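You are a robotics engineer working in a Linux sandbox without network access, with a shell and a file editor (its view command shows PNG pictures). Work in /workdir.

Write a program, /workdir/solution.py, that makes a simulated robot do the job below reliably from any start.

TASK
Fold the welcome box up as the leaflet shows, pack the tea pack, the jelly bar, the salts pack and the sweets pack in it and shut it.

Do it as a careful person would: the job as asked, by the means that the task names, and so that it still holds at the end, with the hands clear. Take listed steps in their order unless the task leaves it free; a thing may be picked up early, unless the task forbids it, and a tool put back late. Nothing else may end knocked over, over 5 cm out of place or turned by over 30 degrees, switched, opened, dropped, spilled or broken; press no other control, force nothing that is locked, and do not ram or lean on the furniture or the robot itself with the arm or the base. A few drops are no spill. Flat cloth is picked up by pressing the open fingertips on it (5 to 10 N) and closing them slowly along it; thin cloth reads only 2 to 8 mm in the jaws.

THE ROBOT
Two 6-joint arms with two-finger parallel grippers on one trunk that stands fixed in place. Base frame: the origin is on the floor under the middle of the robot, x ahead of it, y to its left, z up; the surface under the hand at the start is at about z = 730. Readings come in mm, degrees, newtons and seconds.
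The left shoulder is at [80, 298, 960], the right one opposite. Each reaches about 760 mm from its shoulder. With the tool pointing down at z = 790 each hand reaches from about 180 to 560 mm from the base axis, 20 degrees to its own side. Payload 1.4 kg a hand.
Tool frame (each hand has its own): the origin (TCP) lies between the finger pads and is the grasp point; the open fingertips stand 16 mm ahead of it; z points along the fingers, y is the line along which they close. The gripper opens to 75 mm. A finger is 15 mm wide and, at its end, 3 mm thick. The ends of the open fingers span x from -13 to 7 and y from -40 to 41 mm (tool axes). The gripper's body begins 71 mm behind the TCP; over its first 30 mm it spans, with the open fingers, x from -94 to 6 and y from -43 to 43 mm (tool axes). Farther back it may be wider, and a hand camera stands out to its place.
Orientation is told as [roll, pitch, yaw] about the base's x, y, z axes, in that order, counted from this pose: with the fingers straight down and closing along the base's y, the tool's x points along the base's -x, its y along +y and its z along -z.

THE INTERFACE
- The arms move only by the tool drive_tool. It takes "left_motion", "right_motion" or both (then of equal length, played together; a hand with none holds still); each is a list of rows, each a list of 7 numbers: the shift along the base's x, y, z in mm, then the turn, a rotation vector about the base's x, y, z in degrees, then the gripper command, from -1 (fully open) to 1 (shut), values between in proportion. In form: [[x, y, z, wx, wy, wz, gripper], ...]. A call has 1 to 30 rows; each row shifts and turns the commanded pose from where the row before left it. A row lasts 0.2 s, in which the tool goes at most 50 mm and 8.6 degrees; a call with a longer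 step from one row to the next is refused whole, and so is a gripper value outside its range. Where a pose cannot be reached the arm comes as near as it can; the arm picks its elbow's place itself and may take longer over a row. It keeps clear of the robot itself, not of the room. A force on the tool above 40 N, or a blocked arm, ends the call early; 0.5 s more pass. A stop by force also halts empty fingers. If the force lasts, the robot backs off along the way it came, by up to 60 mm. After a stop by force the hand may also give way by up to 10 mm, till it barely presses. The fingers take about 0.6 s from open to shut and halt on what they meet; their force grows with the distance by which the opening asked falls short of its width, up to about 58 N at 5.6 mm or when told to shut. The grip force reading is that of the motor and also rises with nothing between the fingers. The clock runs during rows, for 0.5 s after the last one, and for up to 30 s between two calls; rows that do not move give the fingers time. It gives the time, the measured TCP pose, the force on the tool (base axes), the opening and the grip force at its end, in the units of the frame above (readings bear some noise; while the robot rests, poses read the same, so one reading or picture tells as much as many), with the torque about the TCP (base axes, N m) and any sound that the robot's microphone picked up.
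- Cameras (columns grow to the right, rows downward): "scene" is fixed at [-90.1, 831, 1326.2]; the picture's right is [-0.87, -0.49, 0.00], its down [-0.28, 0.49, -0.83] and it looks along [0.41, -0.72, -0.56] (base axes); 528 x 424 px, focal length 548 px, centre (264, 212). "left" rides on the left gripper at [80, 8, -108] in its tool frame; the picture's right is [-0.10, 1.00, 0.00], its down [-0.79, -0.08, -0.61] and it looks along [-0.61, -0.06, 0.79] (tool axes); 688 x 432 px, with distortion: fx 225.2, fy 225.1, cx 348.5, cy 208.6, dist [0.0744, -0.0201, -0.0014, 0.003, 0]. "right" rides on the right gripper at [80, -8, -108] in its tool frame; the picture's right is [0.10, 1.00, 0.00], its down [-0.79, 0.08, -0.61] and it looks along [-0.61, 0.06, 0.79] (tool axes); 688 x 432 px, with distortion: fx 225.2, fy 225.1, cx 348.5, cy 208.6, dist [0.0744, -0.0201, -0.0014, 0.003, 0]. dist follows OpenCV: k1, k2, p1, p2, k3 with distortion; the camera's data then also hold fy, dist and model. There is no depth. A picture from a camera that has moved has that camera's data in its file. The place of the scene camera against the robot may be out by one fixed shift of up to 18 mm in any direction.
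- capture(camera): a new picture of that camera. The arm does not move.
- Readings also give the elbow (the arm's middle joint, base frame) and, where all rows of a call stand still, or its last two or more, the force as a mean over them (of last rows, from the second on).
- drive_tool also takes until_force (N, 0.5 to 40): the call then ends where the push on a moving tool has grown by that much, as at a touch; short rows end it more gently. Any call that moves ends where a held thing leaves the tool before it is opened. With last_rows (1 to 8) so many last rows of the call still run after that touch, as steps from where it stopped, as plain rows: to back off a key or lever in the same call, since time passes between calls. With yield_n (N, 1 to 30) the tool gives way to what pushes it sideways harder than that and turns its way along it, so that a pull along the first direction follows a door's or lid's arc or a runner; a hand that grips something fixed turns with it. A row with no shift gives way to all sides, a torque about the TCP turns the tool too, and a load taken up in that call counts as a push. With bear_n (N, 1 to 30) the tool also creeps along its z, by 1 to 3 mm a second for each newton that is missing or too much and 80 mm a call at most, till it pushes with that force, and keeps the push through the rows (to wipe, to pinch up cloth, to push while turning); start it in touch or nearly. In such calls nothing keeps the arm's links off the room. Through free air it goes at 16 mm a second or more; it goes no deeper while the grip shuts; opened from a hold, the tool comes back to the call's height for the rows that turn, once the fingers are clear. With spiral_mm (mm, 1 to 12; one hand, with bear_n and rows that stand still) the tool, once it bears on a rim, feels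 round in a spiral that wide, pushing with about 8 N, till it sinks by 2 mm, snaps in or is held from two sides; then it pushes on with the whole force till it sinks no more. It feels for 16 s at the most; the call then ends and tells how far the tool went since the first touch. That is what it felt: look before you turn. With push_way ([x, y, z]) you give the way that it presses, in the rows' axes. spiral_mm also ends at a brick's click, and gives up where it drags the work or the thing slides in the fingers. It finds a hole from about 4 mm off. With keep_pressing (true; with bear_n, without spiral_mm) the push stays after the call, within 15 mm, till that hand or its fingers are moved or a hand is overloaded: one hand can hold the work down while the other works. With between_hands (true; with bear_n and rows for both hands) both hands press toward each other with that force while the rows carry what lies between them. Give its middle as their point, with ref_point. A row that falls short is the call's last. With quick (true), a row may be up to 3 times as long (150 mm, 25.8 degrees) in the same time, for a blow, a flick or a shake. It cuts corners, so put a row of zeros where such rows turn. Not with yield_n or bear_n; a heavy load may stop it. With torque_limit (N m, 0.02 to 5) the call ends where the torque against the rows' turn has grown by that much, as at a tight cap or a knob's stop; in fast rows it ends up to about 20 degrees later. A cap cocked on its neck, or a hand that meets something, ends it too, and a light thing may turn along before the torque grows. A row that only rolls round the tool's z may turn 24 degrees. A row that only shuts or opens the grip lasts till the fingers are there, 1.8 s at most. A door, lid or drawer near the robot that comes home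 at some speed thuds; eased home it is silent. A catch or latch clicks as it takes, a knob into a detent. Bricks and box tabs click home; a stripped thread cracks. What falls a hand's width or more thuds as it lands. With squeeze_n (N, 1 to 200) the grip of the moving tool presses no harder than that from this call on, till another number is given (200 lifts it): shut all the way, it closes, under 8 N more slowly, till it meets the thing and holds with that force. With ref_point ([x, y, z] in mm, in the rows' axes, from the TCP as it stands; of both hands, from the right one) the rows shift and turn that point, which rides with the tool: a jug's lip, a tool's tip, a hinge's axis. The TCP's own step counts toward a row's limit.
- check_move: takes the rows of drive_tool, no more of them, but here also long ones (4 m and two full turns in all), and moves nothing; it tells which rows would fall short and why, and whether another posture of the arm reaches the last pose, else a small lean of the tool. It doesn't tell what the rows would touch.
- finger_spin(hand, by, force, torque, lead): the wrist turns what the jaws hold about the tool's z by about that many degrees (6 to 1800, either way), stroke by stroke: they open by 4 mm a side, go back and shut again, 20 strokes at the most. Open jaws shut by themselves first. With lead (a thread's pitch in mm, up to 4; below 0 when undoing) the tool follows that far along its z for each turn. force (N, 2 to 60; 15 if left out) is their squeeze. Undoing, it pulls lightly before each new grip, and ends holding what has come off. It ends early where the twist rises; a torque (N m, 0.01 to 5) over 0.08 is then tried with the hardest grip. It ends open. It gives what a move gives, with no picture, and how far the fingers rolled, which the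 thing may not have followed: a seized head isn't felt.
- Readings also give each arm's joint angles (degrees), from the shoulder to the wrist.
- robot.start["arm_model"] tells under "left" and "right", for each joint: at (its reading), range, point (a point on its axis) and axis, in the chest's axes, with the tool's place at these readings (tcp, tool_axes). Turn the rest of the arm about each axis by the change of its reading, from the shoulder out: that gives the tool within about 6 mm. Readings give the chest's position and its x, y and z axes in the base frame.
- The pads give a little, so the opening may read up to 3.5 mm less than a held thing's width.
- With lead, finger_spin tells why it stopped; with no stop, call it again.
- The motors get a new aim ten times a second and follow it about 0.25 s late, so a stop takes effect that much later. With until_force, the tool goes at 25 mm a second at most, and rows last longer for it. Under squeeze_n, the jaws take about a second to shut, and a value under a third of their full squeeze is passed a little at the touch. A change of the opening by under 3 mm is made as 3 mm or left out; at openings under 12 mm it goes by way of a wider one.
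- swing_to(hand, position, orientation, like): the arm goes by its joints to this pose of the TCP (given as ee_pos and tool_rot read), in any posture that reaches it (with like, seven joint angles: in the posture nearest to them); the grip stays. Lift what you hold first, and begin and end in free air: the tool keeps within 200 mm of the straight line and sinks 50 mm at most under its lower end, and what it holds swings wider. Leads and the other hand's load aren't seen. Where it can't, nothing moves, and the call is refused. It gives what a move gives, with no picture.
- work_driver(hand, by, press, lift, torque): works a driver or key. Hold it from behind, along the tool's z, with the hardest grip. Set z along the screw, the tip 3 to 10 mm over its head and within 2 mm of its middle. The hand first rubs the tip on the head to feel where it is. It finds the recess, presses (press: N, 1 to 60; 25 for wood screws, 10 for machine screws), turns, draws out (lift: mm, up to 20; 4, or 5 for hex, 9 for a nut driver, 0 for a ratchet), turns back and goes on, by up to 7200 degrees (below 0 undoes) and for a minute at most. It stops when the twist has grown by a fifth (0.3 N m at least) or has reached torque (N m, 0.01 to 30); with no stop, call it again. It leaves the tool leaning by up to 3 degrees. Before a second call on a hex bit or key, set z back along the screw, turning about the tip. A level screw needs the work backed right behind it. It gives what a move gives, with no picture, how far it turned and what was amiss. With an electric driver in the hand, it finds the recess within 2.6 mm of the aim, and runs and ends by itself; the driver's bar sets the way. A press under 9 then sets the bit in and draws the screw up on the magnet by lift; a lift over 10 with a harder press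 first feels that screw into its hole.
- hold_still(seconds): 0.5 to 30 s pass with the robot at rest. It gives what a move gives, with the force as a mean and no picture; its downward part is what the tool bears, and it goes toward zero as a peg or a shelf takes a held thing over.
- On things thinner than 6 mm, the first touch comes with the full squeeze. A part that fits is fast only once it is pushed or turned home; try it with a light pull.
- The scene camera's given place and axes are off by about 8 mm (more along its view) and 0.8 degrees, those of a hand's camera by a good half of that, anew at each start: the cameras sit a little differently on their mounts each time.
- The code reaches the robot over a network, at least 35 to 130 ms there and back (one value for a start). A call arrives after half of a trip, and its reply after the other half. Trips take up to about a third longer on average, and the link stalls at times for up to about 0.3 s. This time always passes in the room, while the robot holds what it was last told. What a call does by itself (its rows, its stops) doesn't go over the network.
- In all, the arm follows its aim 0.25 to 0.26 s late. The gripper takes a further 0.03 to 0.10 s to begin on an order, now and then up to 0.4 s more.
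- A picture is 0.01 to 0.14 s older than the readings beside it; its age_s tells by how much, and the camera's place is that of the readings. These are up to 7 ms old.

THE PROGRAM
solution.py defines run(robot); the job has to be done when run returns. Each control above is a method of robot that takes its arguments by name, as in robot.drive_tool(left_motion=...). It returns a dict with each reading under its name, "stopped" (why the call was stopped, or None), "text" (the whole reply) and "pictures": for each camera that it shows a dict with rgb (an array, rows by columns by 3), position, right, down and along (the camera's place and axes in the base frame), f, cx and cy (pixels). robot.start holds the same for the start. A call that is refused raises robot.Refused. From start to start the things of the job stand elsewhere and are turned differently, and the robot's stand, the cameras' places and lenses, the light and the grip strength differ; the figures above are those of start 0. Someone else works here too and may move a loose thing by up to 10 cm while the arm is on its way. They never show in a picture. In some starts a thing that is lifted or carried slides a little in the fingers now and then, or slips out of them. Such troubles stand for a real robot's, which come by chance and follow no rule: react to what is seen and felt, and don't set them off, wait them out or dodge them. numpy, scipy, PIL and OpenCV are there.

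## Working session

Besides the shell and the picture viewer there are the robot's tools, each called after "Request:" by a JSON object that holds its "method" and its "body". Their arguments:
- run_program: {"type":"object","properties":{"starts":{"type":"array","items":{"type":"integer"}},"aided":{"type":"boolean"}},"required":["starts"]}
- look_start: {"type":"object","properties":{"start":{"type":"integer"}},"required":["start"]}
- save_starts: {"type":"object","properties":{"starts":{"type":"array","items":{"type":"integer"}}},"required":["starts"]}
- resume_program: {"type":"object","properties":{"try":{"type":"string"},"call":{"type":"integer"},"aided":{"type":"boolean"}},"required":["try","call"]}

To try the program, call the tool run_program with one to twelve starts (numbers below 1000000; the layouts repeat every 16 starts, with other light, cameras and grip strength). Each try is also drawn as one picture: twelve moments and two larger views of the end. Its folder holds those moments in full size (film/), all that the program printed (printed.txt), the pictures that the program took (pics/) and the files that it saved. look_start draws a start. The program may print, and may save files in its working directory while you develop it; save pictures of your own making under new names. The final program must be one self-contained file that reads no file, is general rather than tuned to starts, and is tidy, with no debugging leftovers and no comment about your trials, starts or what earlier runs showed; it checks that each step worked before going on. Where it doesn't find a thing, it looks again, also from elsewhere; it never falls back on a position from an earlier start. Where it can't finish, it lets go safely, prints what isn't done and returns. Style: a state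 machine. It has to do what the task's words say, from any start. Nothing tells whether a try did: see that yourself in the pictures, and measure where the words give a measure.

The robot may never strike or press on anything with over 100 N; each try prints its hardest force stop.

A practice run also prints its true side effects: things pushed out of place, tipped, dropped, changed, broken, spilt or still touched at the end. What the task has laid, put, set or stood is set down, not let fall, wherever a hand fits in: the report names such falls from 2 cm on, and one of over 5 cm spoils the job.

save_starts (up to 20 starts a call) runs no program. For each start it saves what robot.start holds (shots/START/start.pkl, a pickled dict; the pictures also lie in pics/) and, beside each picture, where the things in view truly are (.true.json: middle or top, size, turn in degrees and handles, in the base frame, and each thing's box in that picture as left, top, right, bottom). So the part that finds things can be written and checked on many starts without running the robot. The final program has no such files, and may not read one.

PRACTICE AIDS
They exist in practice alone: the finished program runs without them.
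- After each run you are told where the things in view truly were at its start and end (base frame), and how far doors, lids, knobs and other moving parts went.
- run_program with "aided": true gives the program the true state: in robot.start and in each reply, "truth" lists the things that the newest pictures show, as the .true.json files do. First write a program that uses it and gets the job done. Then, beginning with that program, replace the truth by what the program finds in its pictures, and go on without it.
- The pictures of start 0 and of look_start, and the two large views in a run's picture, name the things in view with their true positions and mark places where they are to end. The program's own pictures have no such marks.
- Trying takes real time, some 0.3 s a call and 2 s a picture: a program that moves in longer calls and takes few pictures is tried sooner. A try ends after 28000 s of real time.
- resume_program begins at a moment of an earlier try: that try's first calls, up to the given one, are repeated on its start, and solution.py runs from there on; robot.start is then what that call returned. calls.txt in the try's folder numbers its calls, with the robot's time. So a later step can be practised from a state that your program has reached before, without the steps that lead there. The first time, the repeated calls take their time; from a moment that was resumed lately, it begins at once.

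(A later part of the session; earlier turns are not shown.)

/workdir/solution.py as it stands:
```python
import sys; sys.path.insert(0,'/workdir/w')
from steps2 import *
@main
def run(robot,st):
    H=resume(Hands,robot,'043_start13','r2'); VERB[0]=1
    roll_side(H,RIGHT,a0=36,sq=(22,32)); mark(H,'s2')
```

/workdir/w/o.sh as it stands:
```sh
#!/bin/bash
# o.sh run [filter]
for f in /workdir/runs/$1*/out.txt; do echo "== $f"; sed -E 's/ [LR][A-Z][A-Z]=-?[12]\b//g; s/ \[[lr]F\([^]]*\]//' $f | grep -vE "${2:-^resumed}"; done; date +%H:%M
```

```bash
cd /workdir; w/o.sh 062 | sed -E 's/ (LBE|LOW|LFE|RLW)[=~]-?[0-9]+//g' | cut -c1-190
```

```text
== /workdir/runs/062_start13/out.txt
158 r(0 202 44) e(0 -2 0) F(0 0 1) B(376 -5 0)-7 FW=69 BW=58 ROW=37 RFE=80
159 r(-1 179 44) e(-1 -2 0) F(0 0 -1) B(376 -5 0)-7 FW=69 ROW=37 BW=58 RFE=80
160 r(-16 117 86) e(-1 0 -1) F(1 -1 0) w40.3 B(376 -5 0)-7 RIW=3 RWT=4 FW=69 ROW=74 RFE=83 BW=58 RBE=82
161 r(-18 69 84) e(-3 3 1) F(-1 -1 1) w43.2 B(376 -5 0)-7 RIW=9 RWT=10 FW=69 ROW=101 RFE=119 RBE=111 BW=59
162 r(-19 66 76) e(-4 0 -1) F(-1 0 0) w38.2 B(376 -5 0)-7 RWT=9 RIW=7 ROW=106 FW=69 RFE=131 RBE=121 BW=60
163 r(-19 64 64) e(-4 -2 -3) F(0 0 3) w41.0 B(376 -5 0)-7 RWT=6 RIW=5 ROW=115 RFE=141 FW=67 RBE=133 BW=60
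164 r(-20 66 51) e(-6 -5 -6) F(0 -1 2) w41.0 B(376 -5 0)-7 ROW=120 RFE=145 FW=65 RBE=140 BW=60
165 r(-19 75 39) e(-5 -11 -7) F(0 -1 2) w34.1 B(376 -5 0)-7 ROW=117 RFE=141 FW=62 RBE=136 BW=58
166 r(-20 87 31) e(-7 -17 -7) F(-1 -1 1) w25.2 B(376 -5 0)-7 ROW=104 RFE=120 FW=63 RBE=116 BW=58
167 r(-19 92 30) e(-6 -14 -3) F(0 -2 0) w17.0 B(376 -5 0)-7 ROW=102 RWT=6 RFE=115 RIW=5 FW=64 RBE=111 BW=58
168 r(-20 94 29) e(-6 -9 -2) F(-1 -1 1) w10.1 B(376 -5 0)-7 ROW=101 RWT=6 RFE=114 RIW=5 FW=64 RBE=110 BW=58
169 r(-16 94 29) e(-2 -4 1) F(0 0 0) B(376 -5 0)-7 ROW=103 RWT=8 RFE=119 RIW=7 FW=65 RBE=114 BW=59
pinched B(376 -5 0)-7 ROW=103 RWT=8 RFE=119 RIW=7 FW=65 RBE=114 BW=59
MARK p call 169 t 300.1
170 r(-16 94 29) e(-2 -4 1) F(0 -2 0) B(376 -5 0)-7 ROW=103 RWT=8 RFE=119 RIW=7 FW=65 RBE=114 BW=59
171 r(-43 119 2) e(-31 -26 -26) F(-1 1 8) B(376 -5 0)-7 RFE=114 ROW=100 FW=66 RWT=5 BW=59 RIW=4 RBE=109
172 r(-43 120 1) e(-31 -26 -11) F(-3 -1 24) B(376 -5 0)-7 RFE=114 ROW=100 FW=66 RWT=5 BW=59 RIW=4 RBE=109
 !!   row 4 (row 4: the arm would meet the other arm; short by 6.0 mm and 1.0 degrees) off [56, 38]
  at stop [('(-18 31 1)', '(0 1 14)'), ('(-42 118 2)', '(-5 -2 10)')] B(376 -5 0)-7 RFE=113 ROW=100 FW=66 RWT=6 BW=59 RIW=5 RBE=109
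  after ['(0 0 14)', '(-5 -3 11)']
Trouble stop ['run:6', 'roll_side:510', 'move:87']
14:37
```

```bash
cd /workdir; for r in 044 045 046 047 048 049 050 051 052; do echo "== $r"; tail -n +5 runs/${r}_start13/solution.py | cut -c1-200 | head -5; grep -B3 -E "^(nudge|pushed|pulled)" runs/${r}_start13/out.txt | sed -E 's/ (LBE|LOW|LFE|RLW)[=~]-?[0-9]+//g' | cut -c1-130; done | head -90
```

```text
== 044
    H=resume(Hands,robot,'043_start13','r2'); VERB[0]=1
    g=H.goal[LEFT]; H.move({LEFT:[g.shifted(),g.shifted((0,0,100))]},speed=120)
    straddle(H,LEFT); nudge_back(H,RIGHT); side_park(H,RIGHT); mark(H,'b'); roll_side(H,RIGHT); mark(H,'s2')
164 r(202 45 184) e(8 -1 15) F(0 -2 1) w69.6 [lF(-1 0 17)] B(394 -9 0)-8 FW=72 LID=-1 BW=56 LWT=1 RFE=80
165 r(67 59 221) e(36 -18 4) F(8 -4 0) w70.1 [lF(0 2 15)] B(382 -4 0)-16 FW=73 TF=9 BW=82 LID=2 RFE=80 LWT=1
166 r(0 170 260) e(0 0 0) F(0 0 -1) w69.6 [lF(-1 1 15)] B(382 -4 0)-16 FW=74 BW=80 RFE=80 LWT=1 RBE=82 LID=1 ROW=35
nudge B(382 -4 0)-16 FW=74 BW=80 RFE=80 LWT=1 RBE=82 LID=1 ROW=35
== 045
    H=resume(Hands,robot,'044_start13','b'); VERB[0]=1
    relocate(H,RIGHT); g=H.goal[LEFT]; p=pos(H,LEFT); print(p)
    straddle(H,LEFT,y=p[1],down=False); roll_side(H,RIGHT); mark(H,'s2')
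== 046
    H=resume(Hands,robot,'044_start13','b'); VERB[0]=1
    relocate(H,RIGHT); g=H.goal[LEFT]; p=pos(H,LEFT); print(p)
    straddle(H,LEFT,y=p[1],down=False); roll_side(H,RIGHT,x=0,a0=30); mark(H,'s2')
== 047
    H=resume(Hands,robot,'044_start13','b'); VERB[0]=1
    relocate(H,RIGHT); g=H.goal[LEFT]; p=pos(H,LEFT); print(p)
    straddle(H,LEFT,y=p[1],down=False); roll_side(H,RIGHT,a0=32); mark(H,'s2')
== 048
    H=resume(Hands,robot,'044_start13','b'); VERB[0]=1
    relocate(H,RIGHT); g=H.goal[LEFT]; p=pos(H,LEFT); print(p)
    straddle(H,LEFT,y=p[1],down=False); roll_side(H,RIGHT,a0=32); mark(H,'s2')
== 049
    H=resume(Hands,robot,'043_start13','r2'); VERB[0]=1
    side_park(H,RIGHT,130)
    g=H.goal[LEFT]; H.move({LEFT:[g.shifted(),g.shifted((0,0,100))]},speed=120)
    clamp_down(H,LEFT); pull_back(H,RIGHT); push_front(H,RIGHT)
    H.move({RIGHT:H.at(RIGHT,(-20,190,115),attitude(-90,10),70)}); side_park(H,RIGHT); mark(H,'b'); tlook(H,RIGHT); roll_side(H,RIGHT,a0=32); mark(H,'s2')
165 l(-7 93 2) e(-7 3 1) F(0 0 6) w1.7 B(376 -5 0)-6 TF=1 LWT=1 LIW=1 LID=4 LLW=-2 BW=91
166 l(-9 92 0) e(-10 2 -2) F(-3 3 16) w1.7 B(377 -5 0)-6 TF=1 LWT=1 LIW=1 LID=3 LLW=-2 BW=92
167 r(-10 122 247) e(0 -2 -3) F(1 1 1) [lF(-2 1 16)] B(377 -5 0)-6 LWT=1 LIW=1 LLW=-2 BW=92 FW=69 LID=1 TF=1
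pulled B(377 -5 0)-6 LWT=1 LIW=1 LLW=-2 BW=92 FW=69 LID=1 TF=1
== 050
def run(robot,st):
    H=resume_pic(robot,'049_start13',169); VERB[0]=1; s=RIGHT; out=[]
    H.move({s:H.at(s,(-20,190,115),attitude(-90,10),70)})
    def test(name,g):
        t=feas(H,s,[g]); ok='other arm' not in t; j=H.arms[s].solve(g.tcp,g.frame,H.arms[s].joints)[0]
== 051
    H=resume_pic(robot,'049_start13',169); VERB[0]=1
    push_front(H,RIGHT)
    H.move({RIGHT:H.at(RIGHT,(-20,190,115),attitude(-90,10),70)}); side_park(H,RIGHT); mark(H,'b'); tlook(H,RIGHT); roll_side(H,RIGHT,a0=32); mark(H,'s2')
174 r(-15 53 2) e(-9 2 1) F(-3 0 16) w51.1 [lF(-2 0 16)] B(378 -5 0)-5 RFE=80 FW=77 LWT=1 ROW=35 RBE=88 LIW=1 RWT=1 LLW=-1
175 l(-8 93 0) e(-9 4 -2) F(-2 0 16) w1.7 [rF(-3 -1 15)] B(378 -5 0)-5 RFE=80 FW=77 LWT=1 ROW=35 RBE=88 LIW=1 RWT=1 LLW=-1
176 r(-12 55 107) e(-2 0 -3) F(0 0 -1) w69.8 [lF(-2 2 16)] B(378 -5 0)-5 LWT=1 LIW=1 RFE=80 FW=78 LLW=-1 BW=92 LID=1
pushed B(378 -5 0)-5 LWT=1 LIW=1 RFE=80 FW=78 LLW=-1 BW=92 LID=1
== 052
    H=resume_pic(robot,'049_start13',161); VERB[0]=1
    clamp_down(H,LEFT,False); pull_back(H,RIGHT); push_front(H,RIGHT)
    H.move({RIGHT:H.at(RIGHT,(-20,190,115),attitude(-90,10),70)}); side_park(H,RIGHT); mark(H,'b'); tlook(H,RIGHT); roll_side(H,RIGHT,a0=32); mark(H,'s2')
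167 r(53 46 216) e(4 -1 -3) F(2 0 1) [lF(0 1 5)] B(376 -5 0)-7 TF=4 LWT=1 LIW=1 LID=4 BW=87
168 l(5 92 3) e(1 1 2) F(1 -1 2) w1.7 B(377 -3 0)-7 TF=4 LWT=1 LIW=1 BW=88 LID=5
169 r(-10 121 247) e(0 -1 -3) F(0 0 0) B(377 -3 0)-7 LWT=1 LIW=1 BW=87 FW=69 LID=1 TF=1
pulled B(377 -3 0)-7 LWT=1 LIW=1 BW=87 FW=69 LID=1 TF=1
```

```bash
cd /workdir; ls; ls w src; wc -l src/* w/*.py; cat solution.py; grep -n '^def' w/steps2.py
```

```text
pics
runs
shots
solution.py
src
start0
w
src:
a_geometry.py
b_carton.py
c_vision.py
d_motion.py

w:
__pycache__
aid.py
cal.pkl
dev.py
dry.py
film.py
fit3.pkl
geo.py
leaf.png
lib.py
matplotlib_free.py
o.sh
scenes0.png
scenes1.png
sh.py
sheet.py
show.sh
steps.py
steps2.py
summ.py
t.png
t1.py
t10.py
t11.py
t12.py
t13.py
t14.py
t15.py
t16.py
t2.png
t2.py
t3.py
t4.py
t5.py
t6.py
t7.py
t8.py
t9.py
vis0.py
   108 src/a_geometry.py
   110 src/b_carton.py
   287 src/c_vision.py
   177 src/d_motion.py
    97 w/aid.py
   102 w/dev.py
    98 w/dry.py
     6 w/film.py
    17 w/geo.py
    16 w/lib.py
     4 w/matplotlib_free.py
    11 w/sh.py
    13 w/sheet.py
   171 w/steps.py
   511 w/steps2.py
    10 w/summ.py
    13 w/t1.py
    13 w/t10.py
    11 w/t11.py
    21 w/t12.py
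     3 w/t13.py
    13 w/t14.py
    19 w/t15.py
    21 w/t16.py
    16 w/t2.py
    17 w/t3.py
    19 w/t4.py
    22 w/t5.py
    33 w/t6.py
    20 w/t7.py
    24 w/t8.py
    17 w/t9.py
    82 w/vis0.py
  2102 total
import sys; sys.path.insert(0,'/workdir/w')
from steps2 import *
@main
def run(robot,st):
    H=resume(Hands,robot,'043_start13','r2'); VERB[0]=1
    roll_side(H,RIGHT,a0=36,sq=(22,32)); mark(H,'s2')
4:def hull(w):
10:def low(g):
12:def feas(H,s,goals):
18:def park(H,s,w=60): H.move({s:H.at(s,(-10,215,130),attitude(0,10,0,10),w)})
19:def catch(H,s,name,p,C,w=60):
27:def on_ear(H,s,end,a,e,beta,c,u,v,w=0,back=0,f=0,finger=0):
31:def carry(H,to,n):
37:def lift(H,s,end,to,beta=35,top=86,e=33,u=28,v=17):
49:def over(H,s,end,a0,a1,to,beta=40,u=26,v=-5,hold=4):
60:def lift(H,s,end,to,top=86,e=33,u=28,v=17):
74:def over(H,s,end,a0,a1,to,to2,beta=44,u=31,v=23,hold=4):
86:def fork(H,s,end,b1,e=33,u=30,v=17):
97:def roll_over(H,s,end,a0,e0,a1,to,to2,beta=44,u=30,v=17,hold=4):
106:def back_wall(H,s):
108:def front_wall(H,s):
119:def release(H,o):
121:def hold_in(H,o,p=(-15,28),F=15,f=(0,0)):
124:def ear(H,s,end,top=145,u=17,rad=40,hold=2):
136:def raise_side(H,s,x=-15,r=48):
144:def roll_side(H,s,x=-15):
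161:def chain_point(a,phi,r,off=1.0):
164:def roll_side(H,s,x=-15,a0=49,r=40):
181:def prefold(H,s,x=-15,r=17,top=132):
194:def roll_side(H,s,x=-15,a0=30,r=42):
210:def chain_pt(a,t,i,r,off=1.0):
213:def roll_side(H,s,x=-15,a0=45,r=45):
231:def nudge(H,s,end,top=94):
239:def raise_side(H,s,x=-15,r=48):
246:def roll_side(H,s,x=-15,a0=36,r=45):
265:def hold_in(H,o,p=(-15,28),F=15,f=(0,0),out=8):
268:def brace(H,o,y=93):
274:def ear(H,s,end,top=146,u=26,rad=38,hold=2):
286:def ear(H,s,end,top=146,u=27,rad=38,hold=2):
298:def drag(H,x,y,yaw,F=4,spot=(-10,125),R=attitude(0,25,0,8)):
313:def side_park(H,s,z=90): H.move({s:H.at(s,(-10,215,z),attitude(0,10,0,10),70)})
314:def nudge_back(H,s,top=97):
321:def straddle(H,o,y=28,F=15,out=0):
325:def straddle(H,o,y=28,F=15,out=0,x=-4,down=True):
331:def roll_side(H,s,x=-15,a0=36):
350:def roll_side(H,s,x=0,a0=36):
370:def clamp_goal(H,o,w,z,f=0,y=90.5): return H.at(o,(1,y,z),attitude(0,32),w,push=-f*Z)
371:def clamp_down(H,o):
374:def pull_back(H,s,top=93):
381:def push_front(H,s,y=54,F=12,x=-2):
388:def roll_side(H,s,x=-15,a0=36):
403:def clamp_down(H,o,first=True):
407:def clamp_goal(H,o,w,z,f=0,y=90.5): return H.at(o,(4,y,z),attitude(0,32),w,push=(.2*f,0,-f))
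408:def pull_back(H,s,top=93):
415:def push_front(H,s,y=60,F=15,x=-2):
425:def pull_back(H,s,top=95):
432:def push_front(H,s,y=60,F=15,x=-2,to=54.5):
442:def raise_side(H,s,x=-15,r=48,top=85):
449:def roll_side(H,s,x=-15,a0=36):
464:def clamp_goal(H,o,w,z,f=0,y=90.5): return H.at(o,(-3,y,z),attitude(0,30),w,push=(.2*f,0,-f))
465:def clamp_down(H,o,first=True):
469:def pull_back(H,s,top=96):
476:def roll_side(H,s,x=-15,a0=36,r=28):
492:def roll_side(H,s,x=-15,a0=36,r=28,sq=(15,24,32)):
```

```bash
cd /workdir; cat src/a_geometry.py src/b_carton.py
```

```text
import re

import cv2
import numpy as np
from scipy import ndimage
from scipy.spatial.transform import Rotation

LEFT, RIGHT = 1, -1
SIDES = (LEFT, RIGHT)
NAME = {LEFT: "left", RIGHT: "right"}
X, Y, Z = np.eye(3)
TOOL_DOWN = np.diag([-1.0, 1.0, -1.0])


class Trouble(Exception):
    """A step can't be finished."""


# ----------------------------------------------------------------------------- geometry

def vec(*values):
    return np.array(values, float)


def sind(angle):
    return np.sin(np.radians(angle))


def cosd(angle):
    return np.cos(np.radians(angle))


def wrap(angle, period=360.0):
    return (angle + period / 2) % period - period / 2


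def turn(vector):
    """Rotation matrix of a rotation vector in degrees."""
    return cv2.Rodrigues(np.radians(np.asarray(vector, float)))[0]


def turn_vector(matrix):
    return Rotation.from_matrix(matrix).as_rotvec(degrees=True)


def attitude(yaw=0.0, pitch=0.0, ahead=0.0, out=0.0):
    """Axes of the left tool: pitched toward its camera, turned by yaw, then leaning to +x and +y."""
    return turn((-out, ahead, 0)) @ turn(yaw * Z) @ turn(-pitch * Y) @ TOOL_DOWN


# ----------------------------------------------------------------------------- arm

JOINTS = [0, 1, 3, 4, 5, 6]
OPEN = 75.0
TIP, SEEN_TIP = vec(6.5, 0, 14.5), vec(7, 0, 12.5)
STIFFNESS = np.radians(vec(80, 80, 80, 10, 10, 10)) * 1000


class Arm:
    """Kinematics of one arm, its latest readings and what it was last told."""

    def __init__(self, side, start):
        self.side, self.name = side, NAME[side]
        model, chest = start["arm_model"][self.name], np.array(start["chest position"])
        self.zero = np.array(model["at"])[JOINTS]
        self.limits = np.array(model["range"])[JOINTS]
        self.points = np.array(model["point"])[JOINTS] + chest
        axes = np.array(model["axis"])[JOINTS]
        self.axes = axes / np.linalg.norm(axes, axis=1)[:, None]
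        self.home = np.array(model["tcp"]) + chest
        self.home_axes = Rotation.from_matrix(np.array(model["tool_axes"]).T).as_matrix()
        self.read(start)
        self.told, self.told_width = self.pose, self.width

    def read(self, reply):
        self.joints = np.array(reply[self.name + "_joint angles"])[JOINTS]
        angles = Rotation.from_euler("xyz", reply[self.name + "_tool_rot"], degrees=True)
        self.pose = np.array(reply[self.name + "_ee_pos"]), angles.as_matrix() @ TOOL_DOWN
        self.force = np.array(reply[self.name + "_contact_force"])
        self.width = reply[self.name + "_gripper_width"]

    def chain(self, joints):
        """TCP, tool axes, and the axis and a point of each joint."""
        frame, shift, axes, points = np.eye(3), np.zeros(3), [], []
        for axis, point, angle in zip(self.axes, self.points, joints - self.zero):
            axes.append(frame @ axis)
            points.append(frame @ point + shift)
            frame = frame @ turn(axis * angle)
            shift = points[-1] - frame @ point
        return frame @ self.home + shift, frame @ self.home_axes, np.array(axes), np.array(points)

    def solve(self, tcp, frame, joints):
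        """Joint angles for a pose, from a nearby guess, and how far they miss it."""
        weight = vec(1, 1, 1, 3, 3, 3)
        for _ in range(40):
            at, at_frame, axes, points = self.chain(joints)
            miss = np.r_[tcp - at, turn_vector(frame @ at_frame.T)] * weight
            if np.abs(miss).max() < 0.1:
                break
            jac = np.vstack([np.radians(np.cross(axes, at - points)).T, axes.T]) * weight[:, None]
            step = np.linalg.solve(jac.T @ jac + 0.05 * np.eye(6), jac.T @ miss)
            joints = np.clip(joints + step * min(1, 20 / np.abs(step).max()), *self.limits.T)
        return joints, np.linalg.norm(miss)

    def sag_levers(self, joints):
        """Level distance (in units of 100 mm) of the hand's weight from each joint's axis."""
        tcp, frame, axes, points = self.chain(joints)
        return np.sum(np.cross(tcp + frame @ vec(-35, 0, -110) - points, -Z) * axes, axis=1) / 100


# ----------------------------------------------------------------------------- the carton

CARD = 1.6
BASE_X, BASE_Y, WALL = 56.0, 93.0, 57.0


def both_halves(half):
    return half + [(x, -y) for x, y in reversed(half)]


def die_line():
    """name: (parent, point on its crease, direction away from the crease, outline), all as lying flat.

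    The carton's frame lies in the middle of its base, x toward the lid and y to the left.
    """
    panels = {
        "base": (None, None, None, both_halves([(-56, 93), (56, 93)])),
        "front": ("base", (-56, 0), -X, both_halves([(-112.7, 11), (-112.7, 90.5), (-56, 90.5)])),
        "back": ("base", (56, 0), X, both_halves([(56, 90.5), (113, 90.5)])),
        "lid": ("back", (113, 0), X, both_halves([(113, 85), (222.6, 85)])),
        "tuck": ("lid", (222.6, 0), X, both_halves([(222.6, 80.3), (255, 80.3), (265, 77.6), (272.6, 70), (275.3, 60)])),
    }
    ear = [(58, 90.5), (61, 140.5), (95.7, 140.5), (109.7, 116), (111.7, 90.5)]
    for side in SIDES:
        for name, parent, crease, outline in (
            ("front ear", "front", 90.5, [(-x, y) for x, y in ear]),
            ("back ear", "back", 90.5, ear),
            ("wing", "lid", 85, [(116, 85), (117, 92), (121, 100), (128, 109), (140, 119.5), (161, 132.8),
                                 (202.3, 132.8), (219, 85)]),
            ("outer", "base", 93, [(-56, 93), (-56, 150), (56, 150), (56, 93)]),
            ("top", ("outer", side), 150, [(-53, 150), (-53, 155), (53, 155), (53, 150)]),
            ("inner", ("top", side), 155, [(-53, 155), (-50, 209), (-18, 209), (18, 209), (50, 209), (53, 155)]),
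        ):
            panels[name, side] = (parent, (0, side * crease), side * Y, [(x, side * y) for x, y in outline])
    return panels


PANELS = die_line()
CREASES = [name for name in PANELS if name != "base"]


def lineage(name):
    return [] if name == "base" else lineage(PANELS[name][0]) + [name]


def fold(place, angles):
    """Frame (axes, origin) of each panel, for a carton at place = (x, y, z, yaw)."""
    frames = {"base": (turn(place[3] * Z), place[:3])}
    for name, angle in zip(CREASES, angles):
        parent, point, away, _ = PANELS[name]
        axes, origin = frames[parent]
        point, bend = vec(*point, 0), turn(np.cross(away, Z) * angle)
        frames[name] = axes @ bend, origin + axes @ (point - bend @ point)
    return frames


def crease_line(frames, name):
    _, point, away, _ = PANELS[name]
    axes, origin = frames[name]
    return axes @ np.cross(away, Z), origin + axes @ vec(*point, 0)


def edge_samples(step=4.0):
    """Points along all edges: their panel, place, outward direction, and whether the edge is a cut one."""
    rows = []
    for index, (name, (_, _, _, outline)) in enumerate(PANELS.items()):
        corners = np.array(outline, float)
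        for a, b in zip(corners, np.roll(corners, -1, axis=0)):
            length = np.linalg.norm(b - a)
            along = (b - a) / length
            normal = vec(along[1], -along[0])
            normal *= np.sign(normal @ (a - corners.mean(axis=0)))
            for distance in np.arange(2.5, length - 2.4, step):
                point = a + along * distance
                if name == "front" and point[0] < -100 and abs(point[1]) < 13:
                    continue
                if name[0] == "inner" and abs(point[1]) > 208 and 16 < abs(point[0]) < 41:
                    continue
                rows.append((index, *point, *normal, 0))
    for x in (-37, -33, -29, -25, -21, 21, 25, 29, 33, 37):
        for side in SIDES:
            rows += [(0, x, side * 85, 0, side, 1), (0, x, side * 89.5, 0, -side, 1)]
    rows = np.array(rows)
    flat = np.zeros(len(rows))
    return rows[:, 0].astype(int), np.c_[rows[:, 1:3], flat], np.c_[rows[:, 3:5], flat], rows[:, 5] > 0


EDGE_PANEL, EDGE_POINT, EDGE_NORMAL, EDGE_SLOT = edge_samples()
MOVED_BY = np.array([[crease in lineage(name) for crease in CREASES] for name in PANELS])


def first_hit(frames, eye, points, skip=None):
    """How far along the rays from eye to points the nearest panel lies (1 = at the point, inf = none)."""
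    nearest = np.full(len(points), np.inf)
    for index, (name, (_, _, _, outline)) in enumerate(PANELS.items()):
        axes, origin = frames[name]
        start, rays = (eye - origin) @ axes, (points - eye) @ axes
        share = -start[2] / np.where(np.abs(rays[:, 2]) < 1e-9, 1e-9, rays[:, 2])
        spots = start[:2] + rays[:, :2] * share[:, None]
        corners = np.array(outline, float)
        sides = np.roll(corners, -1, axis=0) - corners
        offsets = spots[:, None] - corners
        sense = sides[:, 0] * offsets[..., 1] - sides[:, 1] * offsets[..., 0]
        inside = ((sense >= 0).all(axis=1) | (sense <= 0).all(axis=1)) & (share > 0)
        if skip is not None:
            inside &= skip != index
        nearest = np.where(inside, np.minimum(nearest, share), nearest)
    return nearest
```

```bash
cd /workdir; cat src/d_motion.py
```

```text
# ----------------------------------------------------------------------------- moving

MIRROR = np.diag([1.0, -1.0, 1.0])
ROW_TIME, CALL_ROWS = 0.2, 30


class Goal:
    """Where a point of the tool (its anchor) truly is to be, and the force that it is to press with there."""

    def __init__(self, point, frame, width, anchor=TIP, push=(0, 0, 0)):
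        self.point, self.frame, self.width = np.array(point, float), frame, width
        self.anchor, self.push = np.array(anchor, float), np.array(push, float)

    @property
    def tcp(self):
        return self.point - self.frame @ self.anchor

    def shifted(self, by=(0, 0, 0), width=None, push=(0, 0, 0)):
        return Goal(self.point + by, self.frame, self.width if width is None else width, self.anchor, push)


class Hands:
    """Moves the arms to goals and keeps the belief up to date."""

    def __init__(self, robot):
        self.robot = robot
        self.arms = {side: Arm(side, robot.start) for side in SIDES}
        self.belief = Belief(self.arms, table=730.0)
        self.balance = {}
        self.goal = {side: self.here(side) for side in SIDES}

    def here(self, side, anchor=TIP):
        tcp, frame = self.belief.true_pose(side)
        return Goal(tcp + frame @ anchor, frame, self.arms[side].told_width, anchor)

    def at(self, side, point, frame, width, finger=0, push=(0, 0, 0), anchor=TIP):
        """A goal in the carton's frame (z from the table), given for the left hand and mirrored for the right."""
        place, flip = self.belief.place, np.eye(3) if side == LEFT else MIRROR
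        axes = turn(place[3] * Z) @ flip
        return Goal(place[:3] + axes @ point - CARD / 2 * Z, axes @ frame @ flip, width,
                    flip @ (anchor + finger * width / 2 * Y), axes @ push)

    def local(self, side, point):
        """The inverse of at, for a point."""
        place = self.belief.place
        return (point - place[:3] + CARD / 2 * Z) @ turn(place[3] * Z) * vec(1, side, 1)

    def plan(self, side, goals):
        """The poses that the arm has to be told for these goals, and the worst miss among them."""
        arm, poses, worst = self.arms[side], [], 0.0
        joints = arm.joints
        for goal in goals:
            true, miss = arm.solve(goal.tcp, goal.frame, joints)
            joints = true - self.belief.joint_error(side, true - self.belief.joint_error(side, true))
            _, _, axes, pivots = arm.chain(true)
            told = joints + np.cross(axes, goal.point - pivots) @ goal.push / STIFFNESS
            worst = max(worst, miss + 3 * np.abs(told - np.clip(told, *arm.limits.T)).max())
            poses.append((*arm.chain(told)[:2], goal.width))
        return poses, worst

    def reaches(self, side, *goals):
        return self.plan(side, goals)[1] < 1

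    def move(self, paths, speed=180.0, spin=42.0, rest=0, persist=3, **options):
        """Play paths = {side: goal or goals}; paths of equal length keep in step. False if it was cut short."""
        paths = {side: path if isinstance(path, list) else [path] for side, path in paths.items()}
        legs = {}
        for side, path in paths.items():
            poses, arm = self.plan(side, path)[0], self.arms[side]
            legs[side] = [(b[0] - a[0], turn_vector(b[1] @ a[1].T), a[2], b[2])
                          for a, b in zip([(*arm.told, arm.told_width)] + poses, poses)]
        counts = {side: [int(np.ceil(max(np.linalg.norm(leg[0]) / speed, np.linalg.norm(leg[1]) / spin,
                                         abs(leg[3] - leg[2]) / 125, 0.01) / ROW_TIME)) for leg in legs[side]]
                  for side in paths}
        if len({len(path) for path in paths.values()}) == 1:
            counts = dict.fromkeys(paths, np.max(list(counts.values()), axis=0))
        rows = {side: [[*(shift / count), *(rotation / count), 1 - 2 * np.clip(width / OPEN, 0, 1)]
                       for (shift, rotation, first, last), count in zip(legs[side], counts[side])
                       for width in np.linspace(first, last, count + 1)[1:]] for side in paths}
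        length = max(map(len, rows.values())) + rest
        for side in paths:
            rows[side] += [[0.0] * 6 + rows[side][-1][6:]] * (length - len(rows[side]))
            self.goal[side] = paths[side][-1]
        for first in range(0, length, CALL_ROWS):
            if self.drive({side: rows[side][first:first + CALL_ROWS] for side in paths}, options):
                continue
            self.press_again([side for side in SIDES if side not in paths])
            if not (self.let_slip and persist):
                return False
            row = first + int(re.search(r"row (\d+)", self.let_slip).group(1))
            left = {side: path[min(np.searchsorted(np.cumsum(counts[side]), row), len(path) - 1):]
                    for side, path in paths.items()}
            return self.move(left, speed, spin, rest, persist - 1, **options)
        return True

    def press_again(self, sides):
        """A stop takes the push off a hand that holds the carton down."""
        for side in sides:
            goal = self.goal[side]
            if self.was_stopped and np.linalg.norm(goal.push) > 1:
                self.move({side: goal}, speed=100, persist=0)

    def drive(self, rows, options):
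        """One call of drive_tool; False if it was stopped or fell short."""
        motions = {NAME[side] + "_motion": np.array(rows[side], float).tolist() for side in rows}
        reply = self.note(self.robot.drive_tool(**motions, **options))
        self.was_stopped = bool(reply["stopped"])
        self.let_slip = reply["stopped"] if "left the tool" in (reply["stopped"] or "") else None
        short = [side for side in rows if NAME[side] + " hand out of reach" in reply["text"]]
        for side, arm in self.arms.items():
            for row in rows.get(side, []):
                arm.told = arm.told[0] + row[:3], turn(row[3:6]) @ arm.told[1]
                arm.told_width = (1 - row[6]) * OPEN / 2
            if self.was_stopped:
                arm.told = arm.pose
        for side in rows:
            if side in short or self.was_stopped and not self.let_slip:
                self.regain(side)
        return not (short or self.was_stopped)

    def note(self, reply):
        for arm in self.arms.values():
            arm.read(reply)
        self.reply = reply
        return reply

    def regain(self, side):
        """After a stop the commanded pose is unknown: come free, and give the arm its pose anew."""
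        arm = self.arms[side]
        row = [*(-12 * arm.pose[1][:, 2]), 0, 0, 0, 1 - 2 * arm.told_width / OPEN]
        self.note(self.robot.drive_tool(**{arm.name + "_motion": np.array([row] * 2).tolist()}))
        arm.told = arm.pose
        try:
            self.note(self.robot.swing_to(hand=arm.name, position=self.reply[arm.name + "_ee_pos"],
                                          orientation=self.reply[arm.name + "_tool_rot"],
                                          like=self.reply[arm.name + "_joint angles"]))
        except self.robot.Refused:
            pass
        self.goal[side] = self.here(side)

    def miss(self, side):
        """Where the anchor of the latest goal truly is, from that goal."""
        return self.here(side, self.goal[side].anchor).point - self.goal[side].point

    def settle(self, side, tolerance=1.5):
        """Make up for what friction in the joints has left of the way."""
        goal, extra = self.goal[side], np.zeros(3)
        for _ in range(2):
            miss = self.miss(side)
            if np.linalg.norm(miss) < tolerance:
                break
            extra -= miss
            self.move({side: goal.shifted(extra)})
            self.goal[side] = goal

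    def picture(self, side):
        data = self.robot.capture(camera=NAME[side])["pictures"][NAME[side]]
        picture = Picture(data, self.balance.get(side))
        self.belief.aim(side, picture)
        return picture

    def look(self, side):
        """Take a picture and learn from it where the hand and the carton are."""
        picture = self.picture(side)
        picture.agree, picture.total = self.belief.fit(side, picture)
        if self.arms[side].width > 40 and picture.agree > 40:
            self.belief.fit_fingertips(side, picture)
        if side not in self.balance and picture.agree > 100:
            floor = np.array([(x, y, 0) for x in range(-45, 46, 10) for y in range(-75, 76, 10)])
            floor = floor @ turn(self.belief.place[3] * Z).T + self.belief.place[:3]
            pixels = picture.project(floor[picture.shows(floor) & ~self.belief.behind_hands(picture, floor)])
            if len(pixels) > 30:
                gains = BROWN / np.median([sample(picture.raw[..., k], pixels) for k in range(3)], axis=1)
                self.balance[side] = gains / gains[1]
        return picture
```

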